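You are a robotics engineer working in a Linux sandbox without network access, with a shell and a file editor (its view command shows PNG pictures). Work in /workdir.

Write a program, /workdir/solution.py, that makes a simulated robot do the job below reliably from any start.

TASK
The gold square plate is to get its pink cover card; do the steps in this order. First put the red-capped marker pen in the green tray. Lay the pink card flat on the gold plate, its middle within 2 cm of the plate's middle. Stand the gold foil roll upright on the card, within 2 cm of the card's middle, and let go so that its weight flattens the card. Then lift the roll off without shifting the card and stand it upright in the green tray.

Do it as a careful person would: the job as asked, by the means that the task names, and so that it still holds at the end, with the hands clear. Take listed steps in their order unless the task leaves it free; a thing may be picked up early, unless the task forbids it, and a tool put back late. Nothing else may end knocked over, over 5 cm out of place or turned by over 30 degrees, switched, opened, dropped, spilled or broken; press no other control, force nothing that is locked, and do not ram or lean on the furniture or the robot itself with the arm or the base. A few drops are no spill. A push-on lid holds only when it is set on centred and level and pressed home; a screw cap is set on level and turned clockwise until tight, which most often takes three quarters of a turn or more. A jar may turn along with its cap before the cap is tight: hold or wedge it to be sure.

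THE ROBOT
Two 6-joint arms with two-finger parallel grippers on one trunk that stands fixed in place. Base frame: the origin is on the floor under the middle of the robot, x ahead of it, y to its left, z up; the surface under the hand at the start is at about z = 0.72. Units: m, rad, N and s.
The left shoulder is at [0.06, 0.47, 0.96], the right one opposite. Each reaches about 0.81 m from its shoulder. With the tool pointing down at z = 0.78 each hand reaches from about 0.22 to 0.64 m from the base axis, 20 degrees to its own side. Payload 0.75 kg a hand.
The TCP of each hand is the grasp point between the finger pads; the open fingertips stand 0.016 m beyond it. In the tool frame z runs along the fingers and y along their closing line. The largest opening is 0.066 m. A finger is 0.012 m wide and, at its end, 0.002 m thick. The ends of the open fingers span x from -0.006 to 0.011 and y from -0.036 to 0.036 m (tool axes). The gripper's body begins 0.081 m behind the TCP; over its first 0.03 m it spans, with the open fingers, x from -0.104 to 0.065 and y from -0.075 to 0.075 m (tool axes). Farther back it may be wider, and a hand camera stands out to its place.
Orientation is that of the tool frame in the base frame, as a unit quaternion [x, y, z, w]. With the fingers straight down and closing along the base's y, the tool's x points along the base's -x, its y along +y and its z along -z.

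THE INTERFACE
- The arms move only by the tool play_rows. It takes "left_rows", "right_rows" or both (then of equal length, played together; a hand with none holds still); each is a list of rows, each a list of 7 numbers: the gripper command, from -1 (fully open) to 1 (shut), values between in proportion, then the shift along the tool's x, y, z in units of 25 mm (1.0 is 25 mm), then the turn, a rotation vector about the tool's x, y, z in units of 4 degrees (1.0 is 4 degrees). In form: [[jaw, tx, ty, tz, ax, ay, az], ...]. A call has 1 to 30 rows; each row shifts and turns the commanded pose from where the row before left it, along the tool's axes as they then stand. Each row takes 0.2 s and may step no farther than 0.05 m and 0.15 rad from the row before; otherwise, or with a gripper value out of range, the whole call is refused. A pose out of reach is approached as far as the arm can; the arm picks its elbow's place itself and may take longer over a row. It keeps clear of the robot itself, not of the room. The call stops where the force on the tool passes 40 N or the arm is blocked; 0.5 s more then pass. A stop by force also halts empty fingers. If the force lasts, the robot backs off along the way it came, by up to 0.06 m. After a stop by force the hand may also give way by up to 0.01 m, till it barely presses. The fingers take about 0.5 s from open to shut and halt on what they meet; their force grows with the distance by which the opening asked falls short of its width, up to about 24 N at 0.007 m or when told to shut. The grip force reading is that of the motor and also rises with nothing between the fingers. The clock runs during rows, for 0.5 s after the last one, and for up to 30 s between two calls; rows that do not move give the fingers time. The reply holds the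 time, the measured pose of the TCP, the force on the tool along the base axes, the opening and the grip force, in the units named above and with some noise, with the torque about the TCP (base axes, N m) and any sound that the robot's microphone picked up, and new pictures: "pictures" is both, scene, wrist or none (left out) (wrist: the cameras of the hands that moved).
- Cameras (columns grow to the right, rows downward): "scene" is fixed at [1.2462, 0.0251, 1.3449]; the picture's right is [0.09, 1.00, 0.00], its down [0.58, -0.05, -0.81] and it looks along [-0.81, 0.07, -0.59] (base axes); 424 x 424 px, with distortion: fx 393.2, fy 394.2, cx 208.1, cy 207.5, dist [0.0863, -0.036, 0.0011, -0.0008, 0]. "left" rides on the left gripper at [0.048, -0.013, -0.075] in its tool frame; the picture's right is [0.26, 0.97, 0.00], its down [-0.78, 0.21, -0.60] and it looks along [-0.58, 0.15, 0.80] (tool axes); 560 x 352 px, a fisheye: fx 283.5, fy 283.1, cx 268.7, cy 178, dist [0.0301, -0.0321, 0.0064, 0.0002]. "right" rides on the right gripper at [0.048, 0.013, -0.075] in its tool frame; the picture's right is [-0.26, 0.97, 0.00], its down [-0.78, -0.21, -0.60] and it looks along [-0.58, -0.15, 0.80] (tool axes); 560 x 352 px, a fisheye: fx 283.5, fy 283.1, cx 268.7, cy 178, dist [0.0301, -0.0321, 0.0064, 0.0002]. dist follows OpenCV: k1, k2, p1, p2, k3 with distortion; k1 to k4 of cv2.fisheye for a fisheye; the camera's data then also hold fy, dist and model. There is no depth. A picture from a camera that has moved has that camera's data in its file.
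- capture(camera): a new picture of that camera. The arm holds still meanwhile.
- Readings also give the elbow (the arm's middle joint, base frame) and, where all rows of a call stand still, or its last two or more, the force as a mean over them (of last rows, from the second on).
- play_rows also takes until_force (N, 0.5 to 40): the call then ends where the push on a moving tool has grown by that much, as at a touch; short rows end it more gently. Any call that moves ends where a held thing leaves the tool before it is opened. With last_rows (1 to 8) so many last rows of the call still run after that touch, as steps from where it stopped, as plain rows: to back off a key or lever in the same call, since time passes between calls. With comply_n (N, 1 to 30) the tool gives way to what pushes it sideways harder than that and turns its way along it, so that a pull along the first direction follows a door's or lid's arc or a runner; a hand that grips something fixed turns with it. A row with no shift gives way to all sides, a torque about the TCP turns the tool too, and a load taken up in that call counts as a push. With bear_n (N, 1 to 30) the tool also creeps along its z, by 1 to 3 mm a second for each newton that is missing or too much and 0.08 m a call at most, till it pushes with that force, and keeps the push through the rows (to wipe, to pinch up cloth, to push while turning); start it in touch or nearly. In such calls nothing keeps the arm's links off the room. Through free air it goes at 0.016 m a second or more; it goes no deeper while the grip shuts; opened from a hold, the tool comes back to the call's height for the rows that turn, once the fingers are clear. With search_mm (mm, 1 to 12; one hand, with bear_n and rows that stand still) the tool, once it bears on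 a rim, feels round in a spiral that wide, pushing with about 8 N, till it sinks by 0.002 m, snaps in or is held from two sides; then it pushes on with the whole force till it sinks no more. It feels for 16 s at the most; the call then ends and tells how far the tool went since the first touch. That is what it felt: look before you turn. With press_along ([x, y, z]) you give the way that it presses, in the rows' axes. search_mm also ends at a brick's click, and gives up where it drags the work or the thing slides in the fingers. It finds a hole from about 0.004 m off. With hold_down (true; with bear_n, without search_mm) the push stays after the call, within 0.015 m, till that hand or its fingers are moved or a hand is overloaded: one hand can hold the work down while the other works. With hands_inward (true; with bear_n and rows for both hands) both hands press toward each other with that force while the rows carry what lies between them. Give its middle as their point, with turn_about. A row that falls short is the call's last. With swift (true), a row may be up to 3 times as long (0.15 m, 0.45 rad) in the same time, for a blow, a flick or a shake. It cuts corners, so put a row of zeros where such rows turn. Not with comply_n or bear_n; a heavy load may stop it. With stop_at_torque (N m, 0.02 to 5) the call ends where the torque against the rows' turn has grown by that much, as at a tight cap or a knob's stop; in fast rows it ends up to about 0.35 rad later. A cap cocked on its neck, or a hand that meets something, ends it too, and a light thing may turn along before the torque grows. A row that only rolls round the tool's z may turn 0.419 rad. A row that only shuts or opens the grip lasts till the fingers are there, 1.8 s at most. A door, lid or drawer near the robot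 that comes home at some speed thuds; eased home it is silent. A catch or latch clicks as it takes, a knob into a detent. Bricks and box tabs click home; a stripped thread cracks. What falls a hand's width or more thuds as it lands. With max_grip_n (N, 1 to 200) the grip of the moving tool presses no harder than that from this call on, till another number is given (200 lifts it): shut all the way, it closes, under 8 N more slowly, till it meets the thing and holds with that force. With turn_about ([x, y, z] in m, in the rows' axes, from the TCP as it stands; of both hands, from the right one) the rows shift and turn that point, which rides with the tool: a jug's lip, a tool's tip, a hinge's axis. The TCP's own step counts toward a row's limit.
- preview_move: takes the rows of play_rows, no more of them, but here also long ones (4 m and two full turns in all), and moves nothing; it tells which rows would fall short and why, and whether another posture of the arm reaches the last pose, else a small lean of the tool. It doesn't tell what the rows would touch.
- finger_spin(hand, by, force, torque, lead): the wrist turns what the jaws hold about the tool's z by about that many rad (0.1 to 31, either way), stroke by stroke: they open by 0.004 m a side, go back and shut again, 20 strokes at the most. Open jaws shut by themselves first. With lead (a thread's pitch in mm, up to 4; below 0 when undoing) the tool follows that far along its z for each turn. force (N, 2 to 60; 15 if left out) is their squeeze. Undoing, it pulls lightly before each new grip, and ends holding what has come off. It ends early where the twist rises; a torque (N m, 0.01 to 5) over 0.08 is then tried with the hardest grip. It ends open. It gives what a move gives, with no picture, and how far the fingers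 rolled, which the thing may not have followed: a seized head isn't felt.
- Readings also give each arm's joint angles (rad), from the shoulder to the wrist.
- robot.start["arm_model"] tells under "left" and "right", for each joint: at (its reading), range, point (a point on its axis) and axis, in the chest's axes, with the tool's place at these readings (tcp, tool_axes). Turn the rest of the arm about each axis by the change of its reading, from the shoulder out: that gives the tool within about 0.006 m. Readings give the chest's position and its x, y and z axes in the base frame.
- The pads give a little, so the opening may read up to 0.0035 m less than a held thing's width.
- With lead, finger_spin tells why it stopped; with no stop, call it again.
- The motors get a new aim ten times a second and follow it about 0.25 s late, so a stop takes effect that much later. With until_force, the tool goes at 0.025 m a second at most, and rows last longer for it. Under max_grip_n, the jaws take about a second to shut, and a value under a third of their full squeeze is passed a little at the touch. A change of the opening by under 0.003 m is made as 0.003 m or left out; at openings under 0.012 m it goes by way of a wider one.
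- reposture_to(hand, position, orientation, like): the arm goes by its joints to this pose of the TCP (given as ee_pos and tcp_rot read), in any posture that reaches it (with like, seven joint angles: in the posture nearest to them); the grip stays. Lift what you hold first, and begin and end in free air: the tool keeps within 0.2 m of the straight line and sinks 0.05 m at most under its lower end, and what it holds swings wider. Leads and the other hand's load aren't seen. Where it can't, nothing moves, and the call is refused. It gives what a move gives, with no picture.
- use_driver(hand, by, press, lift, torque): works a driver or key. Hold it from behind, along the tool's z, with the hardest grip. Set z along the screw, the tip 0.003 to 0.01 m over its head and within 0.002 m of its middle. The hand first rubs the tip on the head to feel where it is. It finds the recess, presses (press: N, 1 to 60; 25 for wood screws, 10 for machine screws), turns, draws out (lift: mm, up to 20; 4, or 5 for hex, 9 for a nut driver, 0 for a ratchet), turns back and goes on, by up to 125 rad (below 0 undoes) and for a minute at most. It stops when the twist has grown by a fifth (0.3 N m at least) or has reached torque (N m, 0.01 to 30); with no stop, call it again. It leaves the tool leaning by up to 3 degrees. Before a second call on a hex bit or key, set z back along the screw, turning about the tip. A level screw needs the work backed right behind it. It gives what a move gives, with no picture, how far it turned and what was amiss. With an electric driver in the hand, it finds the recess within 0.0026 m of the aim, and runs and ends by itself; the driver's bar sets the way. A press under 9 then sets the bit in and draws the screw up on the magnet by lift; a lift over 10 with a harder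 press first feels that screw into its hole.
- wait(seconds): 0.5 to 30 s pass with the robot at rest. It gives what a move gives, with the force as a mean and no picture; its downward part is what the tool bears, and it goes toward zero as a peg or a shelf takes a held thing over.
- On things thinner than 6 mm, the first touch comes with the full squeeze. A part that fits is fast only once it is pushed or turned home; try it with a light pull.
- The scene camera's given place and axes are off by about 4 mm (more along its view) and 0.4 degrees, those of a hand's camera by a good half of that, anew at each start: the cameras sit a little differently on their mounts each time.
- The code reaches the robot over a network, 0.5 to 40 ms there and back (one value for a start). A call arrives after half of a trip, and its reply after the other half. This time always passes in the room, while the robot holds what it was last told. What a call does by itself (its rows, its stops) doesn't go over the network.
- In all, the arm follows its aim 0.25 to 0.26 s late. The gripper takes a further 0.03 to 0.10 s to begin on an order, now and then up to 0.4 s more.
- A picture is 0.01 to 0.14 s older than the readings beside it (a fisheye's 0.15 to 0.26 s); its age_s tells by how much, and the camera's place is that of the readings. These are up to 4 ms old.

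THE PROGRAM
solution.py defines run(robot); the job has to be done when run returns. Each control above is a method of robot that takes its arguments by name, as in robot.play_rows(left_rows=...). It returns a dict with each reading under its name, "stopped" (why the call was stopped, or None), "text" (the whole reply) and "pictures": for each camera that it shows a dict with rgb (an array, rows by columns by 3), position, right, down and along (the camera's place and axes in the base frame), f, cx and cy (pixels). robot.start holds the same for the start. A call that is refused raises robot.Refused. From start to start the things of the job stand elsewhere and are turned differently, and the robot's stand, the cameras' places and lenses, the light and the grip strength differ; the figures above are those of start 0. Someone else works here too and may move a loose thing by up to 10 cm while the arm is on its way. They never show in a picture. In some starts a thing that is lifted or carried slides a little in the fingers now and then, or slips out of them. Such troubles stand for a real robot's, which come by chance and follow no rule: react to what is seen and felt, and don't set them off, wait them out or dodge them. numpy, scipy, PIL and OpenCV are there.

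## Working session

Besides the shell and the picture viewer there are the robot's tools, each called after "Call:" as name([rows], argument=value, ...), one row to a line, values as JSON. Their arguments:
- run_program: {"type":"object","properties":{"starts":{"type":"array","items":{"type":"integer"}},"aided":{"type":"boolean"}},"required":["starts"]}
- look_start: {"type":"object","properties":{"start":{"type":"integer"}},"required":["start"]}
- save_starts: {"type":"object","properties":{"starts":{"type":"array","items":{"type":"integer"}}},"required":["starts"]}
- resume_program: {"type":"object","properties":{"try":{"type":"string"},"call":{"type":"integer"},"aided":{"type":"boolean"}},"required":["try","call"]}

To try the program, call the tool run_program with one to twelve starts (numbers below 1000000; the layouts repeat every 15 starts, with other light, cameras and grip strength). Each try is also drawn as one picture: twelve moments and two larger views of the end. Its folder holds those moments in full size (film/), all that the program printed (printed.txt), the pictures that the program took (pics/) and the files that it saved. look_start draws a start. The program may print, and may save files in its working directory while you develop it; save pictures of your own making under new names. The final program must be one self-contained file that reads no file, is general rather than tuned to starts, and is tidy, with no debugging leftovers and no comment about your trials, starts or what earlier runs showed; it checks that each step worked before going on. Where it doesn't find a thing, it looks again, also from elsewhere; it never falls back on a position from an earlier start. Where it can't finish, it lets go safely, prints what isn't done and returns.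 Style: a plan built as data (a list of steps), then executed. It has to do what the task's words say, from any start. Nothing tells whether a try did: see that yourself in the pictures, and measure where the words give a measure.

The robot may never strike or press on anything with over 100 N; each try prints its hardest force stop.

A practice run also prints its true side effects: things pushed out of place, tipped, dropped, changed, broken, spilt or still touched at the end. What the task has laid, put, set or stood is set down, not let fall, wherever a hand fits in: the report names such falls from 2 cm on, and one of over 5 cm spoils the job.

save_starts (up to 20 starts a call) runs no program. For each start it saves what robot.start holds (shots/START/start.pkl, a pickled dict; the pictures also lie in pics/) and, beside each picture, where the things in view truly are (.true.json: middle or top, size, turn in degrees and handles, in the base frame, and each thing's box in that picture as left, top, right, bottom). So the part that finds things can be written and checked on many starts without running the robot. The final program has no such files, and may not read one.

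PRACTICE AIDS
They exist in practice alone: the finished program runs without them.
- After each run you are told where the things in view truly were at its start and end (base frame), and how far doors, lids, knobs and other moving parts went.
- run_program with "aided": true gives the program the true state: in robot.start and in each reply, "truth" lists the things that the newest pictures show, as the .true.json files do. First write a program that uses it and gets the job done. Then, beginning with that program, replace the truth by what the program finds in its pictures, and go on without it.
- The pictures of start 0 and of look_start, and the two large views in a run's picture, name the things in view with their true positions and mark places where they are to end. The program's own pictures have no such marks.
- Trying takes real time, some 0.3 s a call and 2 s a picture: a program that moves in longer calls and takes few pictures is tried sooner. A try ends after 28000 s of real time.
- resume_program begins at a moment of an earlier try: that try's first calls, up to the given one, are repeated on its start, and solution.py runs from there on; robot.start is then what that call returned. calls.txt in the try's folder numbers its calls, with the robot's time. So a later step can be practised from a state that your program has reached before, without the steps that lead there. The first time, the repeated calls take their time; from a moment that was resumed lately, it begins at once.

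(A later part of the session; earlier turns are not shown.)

```bash
cd /workdir && cat src/c_arm.py src/d_planner.py
```

```text
# ---------------------------------------------------------------- an arm

SHOULDER, WRIST = 1, 4
STRAIGHT_WRIST = 0.28
# Friction and weight leave a joint this far from its aim after it has risen (first row) or fallen (second row).
BARE_PLAY = np.array([[-3, 3, -4, -5, -2, -3], [3, 35, 10, 5, 8, 3]]) / 1000
LOAD_PLAY = np.array([[0, 22, 4, 0, 0, 0], [0, 45, 8, 0, 0, 0]]) / 1000
SAME_ERROR = np.r_[deg([1.0, 1.0, 1.5, 2.5, 2.5, 3.0]), 0.008, 0.008]
LOCAL_ERROR = np.r_[0.0025, 0.0025, 0.0025, deg([0.6, 0.6, 0.6])]


class Arm:
    """An arm's six joints, its moves, and what is known of how far its readings are off.

    The error has fourteen numbers: an offset for each joint, a level shift against the scene camera, and a
    shift and turn that hold only near the place where they were found.
    """

    def __init__(self, robot, side):
        self.robot, self.side = robot, side
        start, model = robot.start, robot.start['arm_model'][side]
        points = np.array(model['point'])
        upper = points[3] - points[1]
        self.shoulder = start['chest position'] + points[1]
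        self.lengths = norm(np.array([upper, points[5] - points[3], model['tcp'] - points[5]]))
        self.crank = np.arctan2(norm(upper[:2]), upper[2]) - model['at'][1]
        self.sense = np.sign(model['axis'][0][2])
        self.limits = np.delete(model['range'], 2, 0).T
        self.read(start)
        self.aim, self.opening = self.q, OPEN
        self.play = self.bare_play = BARE_PLAY.copy()
        self.error, self.doubt = np.zeros(14), np.diag(np.r_[SAME_ERROR, LOCAL_ERROR] ** 2)
        self.checked_at = self.pose
        shift = self.sensitivity()[:3] * (np.arange(14) < 6)
        gain = self.doubt @ shift.T @ np.linalg.inv(shift @ self.doubt @ shift.T + 0.006 ** 2 * np.eye(3))
        self.doubt -= gain @ shift @ self.doubt
        self.given_mount = self.chain(self.q)[2].inv() @ picture_pose(start['pictures'][side])
        self.mount, self.mount_scores = self.given_mount, 0.0
        self.find_mount(start['pictures'][side])

    # ---- kinematics

    def chain(self, q):
        """The elbow, the wrist and the tool's pose at these joint angles."""
        a, b, c, d, e, f = np.moveaxis(q, -1, 0)
        base = rot_z(self.sense * a)
        elbow = self.shoulder + self.lengths[0] * (base @ rot_y(b + self.crank))[..., 2]
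        forearm = base @ rot_y(b + c)
        wrist = elbow + self.lengths[1] * forearm[..., 2]
        R = forearm @ rot_z(self.sense * d) @ rot_y(e) @ rot_z(self.sense * f)
        return elbow, wrist, Pose(wrist + self.lengths[2] * R[..., 2], R)

    def pose_at(self, q, error=None):
        """Where the tool truly is when the joints read so."""
        error = self.error if error is None else error
        return self.chain(q + error[:6])[2].moved(error[8:11] + [*error[6:8], 0], error[11:])

    @property
    def pose(self):
        return self.pose_at(self.q)

    @property
    def branch(self):
        return np.sign(self.q[WRIST])

    def solve(self, pose, branch):
        """The readings that truly give these poses, the wrist bent to one side; NaN where out of reach."""
        pose = pose.moved(-self.error[8:11] - [*self.error[6:8], 0], -self.error[11:])
        upper, fore, hand = self.lengths
        wrist = pose.p - hand * pose.R[..., 2] - self.shoulder
        turn, out, up, far = bearing(wrist), norm(wrist[..., :2]), wrist[..., 2], norm(wrist)
        cosine = (upper ** 2 + far ** 2 - fore ** 2) / (2 * upper * far)
        lean = np.arctan2(out, up) - np.arccos(np.where(np.abs(cosine) < 1, cosine, np.nan))
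        slope = np.arctan2(out - upper * np.sin(lean), up - upper * np.cos(lean))
        M = np.swapaxes(rot_z(turn) @ rot_y(slope), -1, -2) @ pose.R
        side = np.asarray(branch)[..., None]
        q = np.stack([self.sense * turn, lean - self.crank, slope - lean + self.crank,
                      self.sense * bearing(side * M[..., :, 2]), branch * np.arccos(np.clip(M[..., 2, 2], -1, 1)),
                      self.sense * bearing(side * M[..., 2, :] * [-1, 1, 1])], -1)
        return q - self.error[:6]

    def strain(self, q):
        """The cost of postures near a limit, a straight elbow or a straight wrist; infinite for those past it."""
        spare = np.minimum(q - self.limits[0], self.limits[1] - q) * [1, 3, 1, 1, 1, 1]
        elbow, wrist = q[..., 2] - self.crank, np.abs(q[..., WRIST])
        cost = (excess(spare, 0.5, -0.4).sum(-1) + excess(elbow, 0.8, -0.5) + excess(elbow, 2.3, 0.3)
                + excess(wrist, 0.7, -0.35) + 0.03 * q[..., 3] ** 2)
        return np.where((spare.min(-1) > 0.1) & (elbow > 0.25) & (wrist > STRAIGHT_WRIST + 0.04), cost, np.inf)

    def at_height(self, q, height):
        """The same postures with the shoulder turned so that the tool is at this height."""
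        q = np.array(q)
        for _ in range(3):
            tool = self.pose_at(q).p
            q[..., SHOULDER] += (tool[..., 2] - height) / np.maximum(apart(tool, self.shoulder), 0.2)
        return q

    def bodies(self):
        """Convex bodies that cover the arm; the first four are the fingers."""
        elbow, wrist, _ = self.chain(self.q + self.error[:6])
        joint = 0.045 * unit(block((-1, 0, 1), (-1, 0, 1), (-1, 0, 1)))
        links = [np.vstack([a + joint, b + joint]) for a, b in ((self.shoulder, elbow), (elbow, wrist))]
        return [self.pose.place(part) for part in finger_parts(self.width) + HAND_BODY] + links

    # ---- the error in the readings

    def sensitivity(self):
        pose = self.pose
        return np.array([self.pose_at(self.q, self.error + 1e-4 * e).offset(pose) for e in np.eye(14)]).T / 1e-4

    def expected(self):
        """The hand's pose and its slack, once the local error has faded with the way gone since the last look."""
        way = self.pose.offset(self.checked_at)
        kept = np.r_[np.ones(8), np.full(6, 0.93 * np.exp(-norm(way[:3]) / 0.2 - norm(way[3:])))]
        self.error = kept * self.error
        self.doubt = np.outer(kept, kept) * self.doubt + np.diag((1 - kept ** 2) * np.r_[SAME_ERROR, LOCAL_ERROR] ** 2)
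        self.checked_at, H = self.pose, self.sensitivity()
        return self.pose, H @ self.doubt @ H.T

    def correct(self, found, slack_left):
        """Take in where a picture shows the hand to be; False, and more doubt, if that is hard to believe."""
        H = self.sensitivity()
        expected = H @ self.doubt @ H.T
        surprise = found.offset(self.pose)
        if surprise @ np.linalg.solve(expected, surprise) > 60:
            self.doubt = self.doubt + np.diag(np.r_[SAME_ERROR, LOCAL_ERROR] ** 2) / 4
            return False
        gain = self.doubt @ H.T @ np.linalg.inv(expected)
        self.error = self.error + gain @ surprise
        self.error[8:] += found.offset(self.pose)
        self.doubt = self.doubt - gain @ (expected - slack_left) @ gain.T
        return True

    def find_mount(self, picture):
        if self.width > OPEN - 0.001:
            self.mount_scores = self.mount_scores + finger_contrast(picture, self.given_mount)
            self.mount = self.given_mount.moved(MOUNT_SHIFTS[self.mount_scores.argmax()])

    # ---- moves

    def read(self, reply):
        self.q = np.delete(np.array(reply[self.side + '_joint angles'], float), 2)
        self.width, self.squeeze = reply[self.side + '_width'], reply[self.side + '_gripper_force']

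    def call(self, control, **arguments):
        try:
            reply = getattr(self.robot, control)(**arguments)
        except self.robot.Refused as refusal:
            raise Trouble(f'the {self.side} arm refused a move: {refusal}') from None
        self.read(reply)
        if reply['stopped'] or 'out of reach' in reply['text']:
            self.aim = self.q
            raise Trouble(f"the {self.side} arm stopped: {reply['stopped'] or 'out of reach'}")

    def play_aims(self, aims, openings):
        """Send the commanded joint angles and openings as rows of the tool's own steps."""
        rows, before = [], self.aim
        for aim, opening in zip(aims, openings):
            way = self.chain(aim)[2].offset(self.chain(before)[2])
            pieces = int(max(norm(way[:3]) / 0.045, norm(way[3:]) / 0.135)) + 1
            for after in np.linspace(before, aim, pieces + 1)[1:]:
                step = (self.chain(before)[2].inv() @ self.chain(after)[2]).offset(Pose())
                rows.append((after, opening, [1 - 2 * opening / OPEN, *step[:3] / 0.025, *step[3:] / deg(4)]))
                before = after
        for first in range(0, len(rows), 30):
            batch = rows[first:first + 30]
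            self.opening = batch[-1][1]
            self.call('play_rows', **{self.side + '_rows': [[float(v) for v in row] for _, _, row in batch]})
            self.aim = batch[-1][0]

    def follow(self, path, opening=None, free=True):
        """Go through joint angles, leading each joint by its play, which a move through free air teaches."""
        lag, aims = self.q - self.aim, []
        for before, q in zip([self.q, *path], path):
            lag = np.clip(lag - 20 * (q - before), *self.play)
            aims.append(q - lag)
        self.play_aims(aims, np.linspace(self.opening, self.opening if opening is None else opening, len(aims) + 1)[1:])
        if free:
            led = lag == self.play
            self.play += np.clip(self.q - path[-1], -0.015, 0.015) * (0.35 * led.any(0) + 0.4 * led)
            self.play.sort(0)

    def move(self, pose, step=0.015, within=np.inf, opening=None, free=True):
        """Move the tool along a straight line, then trim till it is within that distance of the pose."""
        start = self.pose
        way = pose.offset(start)
        shares = eased(max(norm(way[:3]) / step, norm(way[3:]) / (5 * step)))
        path = np.array([self.solve(start.moved(share * way[:3], share * way[3:]), self.branch) for share in shares])
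        if not (np.all((path > self.limits[0]) & (path < self.limits[1])) and np.abs(path[:, WRIST]).min() > 0.15
                and np.abs(np.diff([self.q, *path], axis=0)).max() < 1):
            raise Trouble(f'the {self.side} arm cannot go straight to where it should')
        self.follow(path, opening, free)
        for _ in range(3):
            if norm(self.pose.p - pose.p) > within:
                self.follow(path[-1:])

    def burden(self, heft):
        """Allow for a load's weight in the joints' play."""
        self.bare_play = self.play
        self.play = self.play + heft * apart(self.pose.p, self.shoulder) * LOAD_PLAY

    def unburden(self):
        self.play = self.bare_play

    def sweep(self, path):
        """Follow a long path; where it takes the wrist through straight, the arm gets past that by its joints."""
        bent = np.flatnonzero(np.abs(path[:, WRIST]) > STRAIGHT_WRIST)
        here, there = (bent[(path[bent, WRIST] * self.branch > 0) == same] for same in (True, False))
        if len(here):
            self.follow(path[:here[-1] + 1])
        if len(there):
            q = path[there[0]]
            tool = self.chain(q)[2]
            self.call('reposture_to', hand=self.side, position=tool.p.tolist(),
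                      orientation=Rotation.from_matrix(tool.R).as_quat().tolist(), like=np.insert(q, 2, 0).tolist())
            self.aim = q
            self.follow(path[there[0]:])

    def set_opening(self, opening, rows=1):
        if opening != self.opening:
            self.play_aims([self.aim] * (rows + 1), [*np.linspace(self.opening, opening, rows + 1)[1:], opening])


def eased(steps):
    """Shares of a way, about that many steps long, that set out and arrive gently."""
    shares = np.linspace(0, 1, int(1.3 * steps) + 3)[1:]
    return 0.3 * shares + 0.7 * shares ** 2 * (3 - 2 * shares)


# ---------------------------------------------------------------- ways to hold and to set down each thing

def pen_grips(things, arm):
    """Across the barrel, the fingertips just over what it lies on."""
    along, heading, dip, lean, roll = block((-0.02, 0, 0.02), (0, np.pi), deg([90, 78, 67, 58]),
                                            deg([0, -10, 10, -20, 20]), (0, np.pi)).T
    pen = things['pen']
    R = rot_z(pen.yaw) @ rot_x(lean) @ pointing(heading, dip, roll)
    hands = Pose(pen.p + np.outer(along, pen.R[:, 0]), R) @ Pose([-PAD[0], 0, 0])
    tips = hands.place(finger_points(0.018))[..., 2].min(1)
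    hands = hands.moved(((span('pen', pen)[0] + 0.002 - tips) / R[:, 2, 2])[:, None] * R[..., 2])
    return hands, (along / 0.03) ** 2 + (lean / deg(16)) ** 2 + excess(dip, deg(80), -deg(35))


def card_grips(things, arm):
    """By its faces where it overhangs, the fingers nearly level and the camera above the card."""
    end, along, across, heading, dip = block((-1, 1), (0.039, 0.045, 0.051), (-0.018, -0.009, 0, 0.009, 0.018),
                                             deg(range(-90, 91, 10)), deg([6, 11])).T
    tip, back = np.c_[-along, across], -np.c_[np.cos(heading), np.sin(heading)]
    depth = ((SHAPES['card'].half[:2] - tip * np.sign(back)) / np.maximum(np.abs(back), 1e-6)).min(1)
    card = things['card'] @ Pose(R=rot_z((end < 0) * np.pi))
    hands = card @ Pose(np.c_[tip, 0 * end], pointing(heading, dip, arm.sense * np.pi / 2)) @ Pose([-PAD[0], 0, -0.016])
    if 'roll' in things:
        far_rim = ((things['roll'].p - hands.p) * unit(hands.R[..., 2] * [1, 1, 0])).sum(1) + SHAPES['roll'].half[0]
        hands.p[:, 2] = things['card'].p[2] + np.maximum(far_rim, 0.016) * np.tan(dip) + 0.001
    cost = (1.2 * np.sin(heading) ** 2 + 0.6 * np.sin(2 * heading) ** 2 + excess(depth, 0.024, 0.012)
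            + excess(depth, 0.018, -0.006) + dip + 0.3 * (np.abs(across) + along) / 0.02)
    return hands, np.where(things['card'].p[2] > TABLE + 0.05, cost, np.inf)


def roll_grips(things, arm):
    """Across its diameter: standing, above its middle, so that it hangs upright; lying, aslant from one end."""
    roll = things['roll']
    if upright(roll):
        heading, dip, spin = block(deg(range(0, 360, 10)), deg([45, 52, 60, 70, 80, 90]), (0, np.pi)).T
        middle, cost = roll.p + 0.014 * UP, ((dip - deg(65)) / deg(35)) ** 2 + 0.3 * spin
    else:
        heading, dip, spin = block(bearing(roll.R[:, 2]) + np.array([0, np.pi]), deg([35, 42, 50]), (0, np.pi)).T
        middle, cost = roll.p - 0.003 * UP, 0 * dip
    return Pose(middle, pointing(heading, dip, spin)) @ Pose(-PAD), cost


def seated(name, inside):
    """A thing's pose in the tool frame once the jaws have centred it and squared it to their faces."""
    axis = inside.R[:, AXIS.get(name, 2)]
    squared = unit(axis * [1, 0, 1]) if name in AXIS else np.array([0, np.sign(axis[1]), 0])
    return inside.moved([0, -inside.p[1], 0], np.cross(axis, squared))


def spun(rests, costs, angles, extra, things):
    """A round thing may be set down turned about x: the pen to any side, the roll on either end."""
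    index, turn = block(range(len(costs)), range(len(angles))).astype(int).T
    return rests[index] @ Pose(R=rot_x(angles[turn])), costs[index] + np.array(extra)[turn]


def leaned(rests, costs, things):
    """The card is brought down tilted, on its far edge, as the hand is too deep to hold it level so low."""
    index, side, tilt = block(range(len(costs)), range(4), deg([26, 30, 35, 41])).T
    index, half = index.astype(int), SHAPES['card'].half
    outward = rot_z(side * np.pi / 2)
    edge = outward[..., 0] * half
    R = outward @ rot_y(tilt) @ np.swapaxes(outward, 1, 2)
    cards = rests[index] @ Pose(edge, R) @ Pose(-edge)
    points = cards.place(block(np.linspace(-1, 1, 21), np.linspace(-1, 1, 13), [-1]) * half)
    plate = things['plate']
    over_plate = gap('plate', plate, points * [1, 1, 0] + plate.p * UP) < 0.002
    spare = (points[..., 2] - np.where(over_plate, span('plate', plate)[1], TABLE)).min(1)
    return cards.moved(-spare[:, None] * UP), costs[index] + ((tilt - deg(24)) / deg(12)) ** 2


# opening: on the way in and out; widths: what a true hold reads; heft: its weight, in rolls; press: how far past its
# place the soft arm is led to be sure that it is borne; slide: how far it may shift along and about the tool's axes.
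Handling = namedtuple('Handling', 'grips attitudes opening widths heft press slide')
HANDLING = {
    'pen': Handling(pen_grips, partial(spun, angles=deg([0, -12, 12, -24, 24]), extra=[0, 0.4, 0.4, 1.2, 1.2]),
                    0.040, (0.011, 0.022), 0.0, 0.001, np.r_[0.006, 0.0007, 0.003, deg([2, 8, 2])]),
    'card': Handling(card_grips, leaned,
                     OPEN, (0.0004, 0.0035), 0.0, 0.0, np.r_[0.005, 0.001, 0.005, deg([1.5, 6, 1.5])]),
    'roll': Handling(roll_grips, partial(spun, angles=deg([0, 180]), extra=[0, 0]),
                     OPEN, (0.048, 0.060), 1.0, 0.004, np.r_[0.005, 0.0007, 0.005, deg([1.5, 8, 1.5])]),
}
APPROACH, HOVER = 0.08, 0.025


def backed_off(name, hands, distance):
    """The hand drawn back from a thing that it has let go: level from under the card, else along the fingers."""
    return hands.moved(-distance * unit(hands.R[..., 2] * [1, 1, name != 'card']))


# ---------------------------------------------------------------- places: resting poses with their costs

def standing(name, spots, yaws):
    index, yaw = block(range(len(spots)), yaws).T
    return Pose(spots[index.astype(int)] + SHAPES[name].half[2] * UP, rot_z(yaw))


def on_middle_of(bearer, things, name, arm):
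    rests = standing(name, np.array([[*things[bearer].p[:2], span(bearer, things[bearer])[1]]]), deg(range(0, 360, 8)))
    return rests, excess(room_round(name, rests, things, bearer, 'plate'), 0.02, -0.015)


def inside_tray(things, name, arm):
    tray = things['tray']
    spots = tray.place(block(np.linspace(-0.072, 0.072, 9), np.linspace(-0.038, 0.038, 5), [TRAY_FLOOR - tray.p[2]]))
    rests = standing(name, spots, tray.yaw + deg(range(0, 360, 15)))
    room = room_round(name, rests, things)
    cost = excess(room, 0.028, -0.016)
    if name == 'pen':
        cost += 0.6 * np.clip(1 - np.abs(((tray.p - rests.p) * rests.R[..., 1]).sum(1)) / 0.04, 0, 1)
    fits = (room > 0.009) & in_tray(things, rests.place(BODY[name])).all(1)
    return rests[fits], cost[fits]


def within_reach_of(other_arm, footprints, busy, things, name, arm):
    """Empty table that the other arm reaches. The table is sure to be there between places where things stood."""
    spots = block(np.arange(0.2, 0.7, 0.015), np.arange(-0.3, 0.3, 0.015), [TABLE])
    sides = ConvexHull(footprints[:, :2]).equations
    outside = (spots[:, :2] @ sides[:, :2].T + sides[:, 2]).max(1)
    fits = (outside < 0.01) & (apart(spots, other_arm.shoulder) < 0.69) & (apart(spots, arm.shoulder) < 0.72)
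    yaws = deg(range(0, 360, 15))
    rests, outside = standing(name, spots[fits], yaws), np.repeat(outside[fits], len(yaws))
    reach = 0.69
    if name == 'pen':
        reach = 0.59 + 0.09 * np.cos(rests.yaw - bearing(rests.p - other_arm.shoulder)) ** 4
    spare = reach - apart(rests.p, other_arm.shoulder)
    tree = KDTree(busy[:, :2])
    room = np.minimum(tree.query(rests.place(SURFACE[name])[..., :2])[0].min(1), tree.query(rests.p[:, :2])[0] - 0.025)
    cost = (excess(spare, 0.07, -0.05) + excess(outside, -0.04, 0.035) + excess(room, 0.035, -0.02)
            + excess(room_round(name, rests, things), 0.06, -0.04) + 2 * apart(rests.p, things[name].p))
    fits = (spare > 0) & (room > 0.006)
    return rests[fits], cost[fits]


# ---------------------------------------------------------------- choosing among them

def room_to(things, points, *ignored):
    """The least distance of each set of points from the things and from the shelf on the robot's stand."""
    shelf = np.stack([points[..., 0] - 0.19, np.abs(points[..., 1]) - 0.6, points[..., 2] - 0.83], -1)
    gaps = [gap(name, pose, points) for name, pose in things.items() if name not in ignored]
    return np.min(gaps + [norm(np.maximum(shelf, 0))], 0).min(-1)


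def room_round(name, poses, things, *ignored):
    return room_to(things, poses.place(SURFACE[name]), name, *ignored)


def hand_room(hands, opening, things, name):
    """The room round the hand; its fingers may come up to the named thing and down to the table."""
    body = hands.place(BODY_POINTS)
    return np.minimum.reduce([room_to(things, hands.place(finger_points(opening)), name), room_to(things, body) - 0.004,
                              body[..., 2].min(-1) - TABLE - 0.004])


def cramped(room):
    return np.where(room > 0.006, excess(room, 0.022, -0.012), np.inf)


def cheapest(costs, added, bound=np.inf):
    """The index and total of the cheapest choice, working out the added cost only where it can matter."""
    order, best = np.argsort(costs), None
    for first in range(0, len(order), 40):
        batch = order[first:first + 40]
        batch = batch[costs[batch] < bound]
        if len(batch) == 0:
            break
        totals = costs[batch] + added(batch)
        if totals.min() < bound:
            best, bound = batch[totals.argmin()], totals.min()
    return best, bound


def choose_release(arm, branch, start, name, inside, targets, things, bound=np.inf, inertia=0.25):
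    """The best pose for the hand that holds a thing so to set it down, or None, and its cost."""
    poses, costs = targets
    hands = poses @ inside.inv()
    usable = hands.R[:, 2, 2] < -0.2
    hands, costs = hands[usable], costs[usable]
    q = arm.solve(hands, branch)
    costs = costs + arm.strain(q) + inertia * norm(np.nan_to_num(q) - start)
    others = {other: pose for other, pose in things.items() if other != name}

    def added(batch):
        hand = hands[batch]
        ways = [backed_off(name, hand, 0.03), backed_off(name, hand, 0.065), hand.moved(HOVER * UP)]
        postures = [arm.solve(way, branch) for way in ways]
        strain = np.max([arm.strain(p) + 1e3 * (np.abs(p - q[batch]).max(1) > 1) for p in postures], 0)
        opening, bearer = HANDLING[name].opening, 'plate' if name == 'card' else None
        return 0.5 * strain + cramped(np.min([hand_room(way, opening, others, bearer) for way in [hand, *ways[:2]]], 0))

    best, cost = cheapest(costs, added, bound)
    return None if best is None else hands[best], cost


Route = namedtuple('Route', 'cost arm branch grip place')


def choose_route(arm, name, place, things):
    """The best grip by which this arm can take a thing to a place, or None."""
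    handling, best = HANDLING[name], Route(50.0, *[None] * 4)
    targets = handling.attitudes(*place(things, name, arm), things=things)
    grips, grip_costs = handling.grips(things, arm)
    ways = [grips, grips @ Pose([0, 0, -APPROACH / 2]), grips @ Pose([0, 0, -APPROACH]), grips.moved(HOVER * UP)]
    choices = []
    for branch in (1, -1):
        postures = np.array([arm.solve(way, branch) for way in ways])
        strain = arm.strain(postures)
        costs = grip_costs + strain[0] + 0.5 * strain[1:].max(0)
        usable = np.flatnonzero(np.isfinite(costs) & (np.ptp(postures, axis=0).max(1) < 1))
        costs = costs[usable] + cramped(np.min([hand_room(way[usable], handling.opening, things, name)
                                                for way in ways[:3]], 0, initial=1.0))
        choices += [(cost, branch, i, postures[0, i]) for cost, i in zip(costs, usable)]
    for cost, branch, i, q in sorted(choices, key=lambda choice: choice[0]):
        if cost >= best.cost:
            break
        inside = seated(name, grips[i].inv() @ things[name])
        release, more = choose_release(arm, branch, q, name, inside, targets, things, best.cost - cost)
        if release is not None:
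            best = Route(cost + more, arm, branch, grips[i], place)
    return best if best.arm else None


def choose_path(arm, goal, things, load):
    """Joint angles from here to the goal, no higher than is needed to clear all things; load is in the tool frame."""
    points = np.vstack([finger_points(max(arm.width, arm.opening)), BODY_POINTS, load])
    margin = 0.02 if len(load) else 0.035
    ends = np.array([arm.q, goal])
    heights = arm.pose_at(ends).p[:, 2]

    def room(q):
        placed = arm.pose_at(q).place(points)
        return np.minimum(room_to(things, placed), placed[..., 2].min(-1) - TABLE - 0.005)

    def steps(a, b):
        way = arm.pose_at(np.linspace(a, b, 9)).p
        return max(norm(np.diff(way, axis=0)).sum() / 0.03, np.abs(b - a)[3:].sum() / 0.11, np.abs(b - a).max() / 0.1)

    start_room, goal_room = np.minimum(room(ends) - 0.005, margin)
    best, best_spare = None, -np.inf
    for top in np.arange(0.95 if goal[WRIST] * arm.branch < 0 else heights.min(), 1.12, 0.015):
        a, b = arm.at_height(ends, np.maximum(heights, top))
        shares = eased(steps(a, b))
        across = arm.at_height(a + np.outer(shares, b - a), np.maximum(heights[0] + shares * np.diff(heights), top))
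        up, down = (np.linspace(c, d, int(steps(c, d) * 1.5 + 1.5))[1:] for c, d in ((arm.q, a), (b, goal)))
        path = np.vstack([up, across, down, goal])
        tool = arm.pose_at(path).p
        needed = np.minimum(start_room + 0.25 * norm(tool - arm.pose.p), goal_room + 0.25 * norm(tool - tool[-1]))
        spare = (room(path) - np.minimum(needed, margin)).min()
        if spare >= 0:
            return path
        if spare > best_spare:
            best, best_spare = path, spare
    if best_spare < -0.01:
        raise Trouble(f'the {arm.side} arm has no free way')
    return best
```

```bash
cd /workdir && cat src/e_job.py; cat dev/tail.py; cat dev/build.py
```

```text
# ---------------------------------------------------------------- seeing and handling the things

# gripped, inside: the thing's pose in the tool frame as the jaws closed, and as last seen.
Load = namedtuple('Load', 'arm name gripped inside')


class Job:
    """The two arms, the model of the table, and what is in hand."""

    def __init__(self, robot):
        self.robot, self.arms = robot, [Arm(robot, side) for side in ('left', 'right')]
        self.things, self.doubtful, self.load = {}, set(SHAPES), None
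        self.footprints, self.busy = np.zeros((0, 3)), None

    def other(self, arm):
        return self.arms[arm is self.arms[0]]

    # ---- looking

    def scene_view(self):
        picture = self.robot.capture(camera='scene')['pictures']['scene']
        return View(picture, picture_pose(picture), [body for arm in self.arms for body in arm.bodies()])

    def hand_view(self, arm):
        picture = self.robot.capture(camera=arm.side)['pictures'][arm.side]
        arm.find_mount(picture)
        return View(picture, arm.pose @ arm.mount, arm.bodies()[:4] + self.other(arm).bodies(), arm.mount)

    def track(self, name, views):
        """Whether a resting thing shows near where it was or, if it does not look right there, anywhere else."""
        old, amiss = self.things.get(name), False
        raised = old and on_roll(name, old)
        for view in views if old else ():
            pose, share, match = rested(view, name, old, self.things, ROLL_TOP if raised else None)
            if share > 0.2 and match > 0.65:
                self.things[name] = old if view.mount and pose.near(old, 0.02, deg(15)) else pose
                return True
            share, match = view.evidence(name, self.things)
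            amiss |= share > 0.4 and view.mount is None
            if share > 0.4 and match < 0.3:
                self.doubtful.add(name)
        things = {other: pose for other, pose in self.things.items() if not (raised and other == 'roll')}
        for view in views if name in self.doubtful else views[:int(amiss)]:
            pose = search(view, name, things)
            if pose:
                share, match = views[0].evidence(name, {**self.things, name: pose})
                if share < 0.4 or match > 0.2:
                    self.things[name] = pose
                    return True
        return False

    def infer_hidden(self, name):
        """Whether a thing that does not show is under the card, where it is put if it has to be there."""
        card = self.things['card']
        under = name in self.things and gap('card', card, np.r_[self.things[name].p[:2], card.p[2]]) < 0
        if not under and (name == 'roll' or name in self.doubtful):
            self.things[name], under = Pose([*card.p[:2], TABLE + SHAPES[name].half[2]], card.R), True
        return under

    def look(self, arm=None):
        """Bring the model up to date from the scene camera and, given an arm, from its hand's camera too."""
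        hand, doubt = arm.expected() if arm else (None, None)
        views = [self.scene_view()] + ([self.hand_view(arm)] if arm else [])
        held = self.load.name if self.load else None
        if held:
            self.things[held] = self.load.arm.pose @ self.load.inside
        seen = {name for name in SHAPES if name != held and self.track(name, views)}
        if 'card' in seen:
            bearer = 'roll' if on_roll('card', self.things['card']) else 'plate'
            if bearer not in seen | {held} and self.infer_hidden(bearer):
                seen.add(bearer)
        self.doubtful -= seen
        if arm:
            poses = self.locate(arm, hand, doubt, views, held)
            self.things.update({name: poses[name] for name in self.things if name in seen or name == held})
            if held:
                self.load = self.load._replace(inside=poses['hand'].inv() @ poses[held])
        return views[0]

    def locate(self, arm, hand, doubt, views, held):
        """Fit the hand to the things, then all together. A load has slid only if that explains the pictures better."""
        coarse, fine = (20, 15, 10, 7, 5, 4), (4, 3, 2, 1.5, 1, 1)
        prior, slacks = {**self.things, 'hand': hand}, {'hand': doubt}
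        starts = [fit(views, prior, slacks, coarse, held).poses]
        if held:
            slacks[held] = np.diag(HANDLING[held].slide ** 2)
            starts.append(fit(views, prior, slacks, coarse, held, starts[0]).poses)
        slacks = {**{name: resting_slack(name, pose, 0.006, 3) for name, pose in self.things.items()}, **slacks}
        best = max((fit(views, prior, slacks, fine, held, start) for start in starts), key=lambda found: found.score)
        if not arm.correct(best.poses['hand'], best.slacks['hand']):
            raise Trouble(f'the {arm.side} hand does not see the things where they should be')
        return best.poses

    def take_stock(self):
        """Draw the arms back and look; while a thing's place is in doubt, look again from elsewhere."""
        for arm in self.arms:
            self.perch(arm, 0)
        self.busy = clutter(self.look())
        for turn, arm in itertools.product(deg([-35, 0, -65, 35]), self.arms):
            if self.doubtful:
                self.perch(arm, turn)
                self.look(arm)
                self.perch(arm, 0)
        if self.doubtful:
            raise Trouble('not found: ' + ', '.join(self.doubtful))
        points = np.vstack([pose.place(BODY[name]) for name, pose in self.things.items()])
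        self.footprints = np.vstack([self.footprints, points[points[:, 2] < TABLE + 0.012]])

    # ---- moving about

    def travel(self, arm, pose, branch):
        goal, things, load = arm.solve(pose, branch), self.things, np.zeros((0, 3))
        if not np.isfinite(goal).all():
            raise Trouble(f'the {arm.side} arm does not reach that far')
        if self.load:
            things = {name: pose for name, pose in things.items() if name != self.load.name}
            load = self.load.inside.place(SURFACE[self.load.name])
        arm.sweep(choose_path(arm, goal, things, load))

    def perch(self, arm, turn):
        """Draw an arm back above its stand, turned outward by that much, its camera overlooking the table."""
        heading = turn * np.sign(arm.shoulder[1])
        spot = arm.shoulder * [1, 1, 0] + rot_z(heading) @ [0.25, 0, 1.0]
        pose = Pose(spot, pointing(heading, np.pi / 2))
        if not pose.near(arm.pose, 0.05, deg(15)):
            self.travel(arm, pose, 1)
        arm.set_opening(OPEN)

    def relay(self, arm):
        return partial(within_reach_of, self.other(arm), self.footprints, self.busy)

    # ---- taking and setting down

    def carry(self, name, place):
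        """Take a thing to its place or, where no arm reaches both, to where the other arm can take it on."""
        for places in ([place, place], [self.relay(arm) for arm in self.arms]):
            routes = [choose_route(arm, name, goal, self.things) for arm, goal in zip(self.arms, places)]
            if any(routes):
                route = min(filter(None, routes), key=lambda route: route.cost)
                self.pick(name, route)
                return self.put(route.place)
        raise Trouble(f'no way to take the {name} to its place')

    def pick(self, name, route):
        arm, approach = route.arm, route.grip @ Pose([0, 0, -APPROACH])
        self.travel(arm, approach, route.branch)
        try:
            self.grip(name, route)
        except Trouble:
            arm.set_opening(HANDLING[name].opening)
            arm.move(approach)
            raise
        arm.move(arm.pose.moved(HOVER * UP), step=0.01)
        self.check_load()

    def grip(self, name, route):
        """Close in on a thing by stages, looking before each, and shut the jaws on it."""
        arm, hold = route.arm, self.things[name].inv() @ route.grip
        for distance, within in ((APPROACH, 0.008), (0.045, 0.003), (0.0, 0.002), (0.0, 0.002)):
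            self.look(arm)
            grip = self.things[name] @ hold
            if name in self.doubtful or not grip.near(route.grip, 0.02, deg(12)):
                raise Trouble(f'the {name} is no longer where it was')
            pose = grip @ Pose([0, 0, -distance])
            if not pose.near(arm.pose, within, deg(4)):
                arm.move(pose, step=0.01, within=within, opening=HANDLING[name].opening)
        inside = seated(name, arm.pose.inv() @ self.things[name])
        arm.set_opening(0.0, rows=3)
        if not holds(arm, name):
            raise Trouble(f'the fingers did not get hold of the {name}')
        self.load = Load(arm, name, inside, inside)
        self.doubtful.add(name)
        arm.burden(HANDLING[name].heft)

    def check_load(self):
        if not holds(self.load.arm, self.load.name):
            raise Trouble(f'the {self.load.name} has slipped out')
        self.look(self.load.arm)

    def aim_release(self, place, inertia):
        """The hand's pose at which the load rests on its place."""
        arm, name, _, inside = self.load
        targets = HANDLING[name].attitudes(*place(self.things, name, arm), things=self.things)
        release, _ = choose_release(arm, arm.branch, arm.q, name, inside, targets, self.things, inertia=inertia)
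        if release is None:
            raise Trouble(f'the {name} cannot be set down there as it is held')
        return release

    def put(self, place):
        """Carry the load to just over its place, aim again from there, and set it down."""
        arm, release = self.load.arm, self.aim_release(place, 0.25)
        for _ in range(5):
            self.travel(arm, release.moved(HOVER * UP), arm.branch)
            self.check_load()
            release = self.aim_release(place, 4.0)
            if release.moved(HOVER * UP).near(arm.pose, 0.015, deg(10)):
                return self.set_down(release)
        raise Trouble(f'the place for the {self.load.name} does not stay put')

    def set_down(self, release):
        """Lower the load till it is borne, open as far as the fingertips stay clear, and draw the hand back."""
        arm, name, _, inside = self.load
        arm.move(release.moved(0.012 * UP), step=0.008, within=0.002)
        arm.move(release.moved(-HANDLING[name].press * UP), step=0.004, free=False)
        floor = support(name, (arm.pose @ inside).p, self.things)
        openings = np.linspace(min(arm.width + 0.012, OPEN), HANDLING[name].opening, 20)
        clear = [opening for opening in openings if arm.pose.place(finger_points(opening))[:, 2].min() > floor + 0.004]
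        self.forget_load()
        arm.set_opening(max(clear, default=openings[0]), rows=4)
        arm.move(backed_off(name, arm.pose, 0.065), step=0.008)
        self.look(arm)

    def forget_load(self):
        """From now on the load is looked for where it comes to rest under the hand."""
        arm, name, _, inside = self.load
        pose = arm.pose @ inside
        pose = Pose(pose.p, rot_z(0 if name == 'roll' else pose.yaw))
        self.things[name], self.load = set_on(support(name, pose.p, self.things), name, pose), None
        arm.unburden()

    def unload(self, place):
        """After trouble, set down what is still in hand: on its place, on empty table, or else right below."""
        for goal in (place, 'table', 'below'):
            if self.load and not holds(self.load.arm, self.load.name):
                self.forget_load()
            if not self.load:
                return
            arm, name, _, inside = self.load
            try:
                if goal == 'below':
                    pose = arm.pose @ inside
                    self.set_down(arm.pose.moved((support(name, pose.p, self.things) - span(name, pose)[0]) * UP))
                else:
                    self.put(self.relay(arm) if goal == 'table' else goal)
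            except Trouble as trouble:
                print(trouble)


def holds(arm, name):
    least, most = HANDLING[name].widths
    return arm.opening == 0 and least < arm.width < most


# ---------------------------------------------------------------- the plan

def is_in_tray(name, things):
    ends = things[name].place(np.outer([-1, 1], SHAPES[name].half * np.eye(3)[AXIS[name]]))
    return in_tray(things, ends).all() and (name != 'roll' or upright(things[name]))


def is_centred_on(bearer, name, things):
    pose, below = things[name], things[bearer]
    return apart(pose.p, below.p) < 0.013 and abs(span(name, pose)[0] - span(bearer, below)[1]) < 0.005 and upright(pose)


# lasts: whether the step's result has to hold to the end.
Step = namedtuple('Step', 'words thing place is_done lasts')
PLAN = [
    Step('put the marker pen in the tray', 'pen', inside_tray, is_in_tray, True),
    Step('lay the card on the plate', 'card', partial(on_middle_of, 'plate'), partial(is_centred_on, 'plate'), True),
    Step('stand the roll on the card', 'roll', partial(on_middle_of, 'card'), partial(is_centred_on, 'card'), False),
    Step('stand the roll in the tray', 'roll', inside_tray, is_in_tray, True),
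]
ATTEMPTS = 16


def first_undone(reached, things):
    """The number of the step to do next; a lasting result that no longer holds takes the job back to its step."""
    for number, step in enumerate(PLAN):
        if (step.lasts or number >= reached) and not step.is_done(step.thing, things):
            return number
    return len(PLAN)


def run(robot):
    job, reached = Job(robot), 0
    for _ in range(ATTEMPTS):
        try:
            job.take_stock()
            reached = first_undone(reached, job.things)
            if reached == len(PLAN):
                return print('The job is done.')
            print('Next:', PLAN[reached].words)
            job.carry(PLAN[reached].thing, PLAN[reached].place)
        except Trouble as trouble:
            print(trouble)
            job.unload(PLAN[reached].place)
    print('Not done:', '; '.join(step.words for step in PLAN[reached:]))


# ================================================================ development only
import pickle as _pickle, time as _time, traceback as _traceback
np.set_printoptions(linewidth=220, suppress=True, precision=1)
_N = {'tray': 'tray', 'card': 'lot card', 'roll': 'foil roll', 'plate': 'blanking plate', 'pen': 'marker pen'}
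_LOG, _T, _STATE = [], {}, {'clock': 0.0}


class _Spy:
    def __init__(self, robot):
        self.r, self.start, self.Refused = robot, robot.start, robot.Refused

    def __getattr__(self, name):
        def call(**kw):
            reply = getattr(self.r, name)(**kw)
            _LOG.append(dict(name=name, kw=kw, reply=reply))
            _STATE['clock'] = reply.get('clock', _STATE['clock'])
            for t in reply.get('truth') or []:
                _T[t['name']] = t
            if len(_LOG) > 420:
                raise RuntimeError('too many calls')
            if reply['stopped']:
                print('   STOP', len(_LOG), reply['stopped'])
            return reply
        return call


def _wrap(cls, name, after):
    inner = getattr(cls, name)

    def outer(self, *a, **k):
        before = _time.process_time()
        try:
            return inner(self, *a, **k)
        finally:
            after(self, _time.process_time() - before, *a, **k)
    setattr(cls, name, outer)


def _say(text):
    print(f"  {len(_LOG):3d} {_STATE['clock']:5.1f} {text}")


def _looked(job, dt, arm=None):
    _LOG[-1]['model'] = dict(things={n: (p.p, p.R) for n, p in job.things.items()}, doubtful=set(job.doubtful), load=job.load and (job.load.name, job.load.gripped.p, job.load.gripped.R),
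                             arms={a.side: dict(q=a.q.copy(), error=a.error.copy(), pose=(a.pose.p, a.pose.R), mount=(a.mount.p, a.mount.R), width=a.width, doubt=a.doubt.copy()) for a in job.arms})
    out = ''
    for n, p in job.things.items():
        mark = '!' if n in job.doubtful else ''
        out += f' {n}{mark}' + (f"{((p.p - _T[_N[n]]['centre']) * 1000).round().astype(int).tolist()}".replace(' ', '') if _N[n] in _T else f'{(p.p * 1000).round().astype(int).tolist()}'.replace(' ', ''))
    if arm:
        e = arm.pose.offset(arm.chain(arm.q)[2])
        out += f' | {arm.side} off {e[:3] * 1000} {np.degrees(e[3:])} loc {arm.error[8:11] * 1000}'
    if job.load:
        e = job.load.inside.offset(job.load.gripped); n = job.load.name
        out += f' | slid {e[:3] * 1000} {np.degrees(e[3:])}' + (f" tilt {_T[_N[n]]['tilt']}" if _N[n] in _T else '')
    _say(f'look {dt:.1f}s' + out)


def _moved(arm, dt, pose, **k):
    e = arm.pose.offset(pose)
    _say(f'move {arm.side} to {(pose.p * 1000).round()} err {e[:3] * 1000} {np.degrees(e[3:])} w {arm.width * 1000:.1f}/{arm.squeeze} play {(arm.play[:, 1:3] * 1000).round().ravel()}')


def _travelled(job, dt, arm, pose, branch):
    e = arm.pose.offset(pose)
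    _say(f'travel {dt:.1f}s {arm.side} to {(pose.p * 1000).round()} dip {np.degrees(np.arcsin(-pose.R[2, 2])):.0f} err {e[:3] * 1000} {np.degrees(e[3:])} q {arm.q.round(2).tolist()} w {arm.width * 1000:.1f}')


_wrap(Job, 'look', _looked)
_wrap(Arm, 'move', _moved)
_wrap(Job, 'travel', _travelled)
_wrap(Arm, 'set_opening', lambda arm, dt, opening, rows=1: opening != OPEN and _say(f'jaw {opening * 1000:.0f} -> {arm.width * 1000:.1f}/{arm.squeeze}'))
_run = run


def run(robot):
    for t in robot.start.get('truth') or []:
        _T[t['name']] = t
    try:
        _run(_Spy(robot))
    except Exception:
        print(_traceback.format_exc())
    finally:
        _pickle.dump(dict(start=robot.start, log=_LOG), open('log.pkl', 'wb'))
import sys, glob
s=''.join(open(f).read().rstrip('\n')+'\n\n\n' for f in sorted(glob.glob('/workdir/src/[a-z]_*.py'))).rstrip('\n')+'\n'
if len(sys.argv)>1:
    s+=open('/workdir/dev/tail.py').read()
    for extra in sys.argv[2:]: s+='\n'+extra+'\n'
open('/workdir/solution.py','w').write(s); compile(s,'solution.py','exec'); print(s.count('\n'),'lines')
```

```bash
cd /workdir && python3 dev/build.py dev "ATTEMPTS = 10"
```

```text
1513 lines
```

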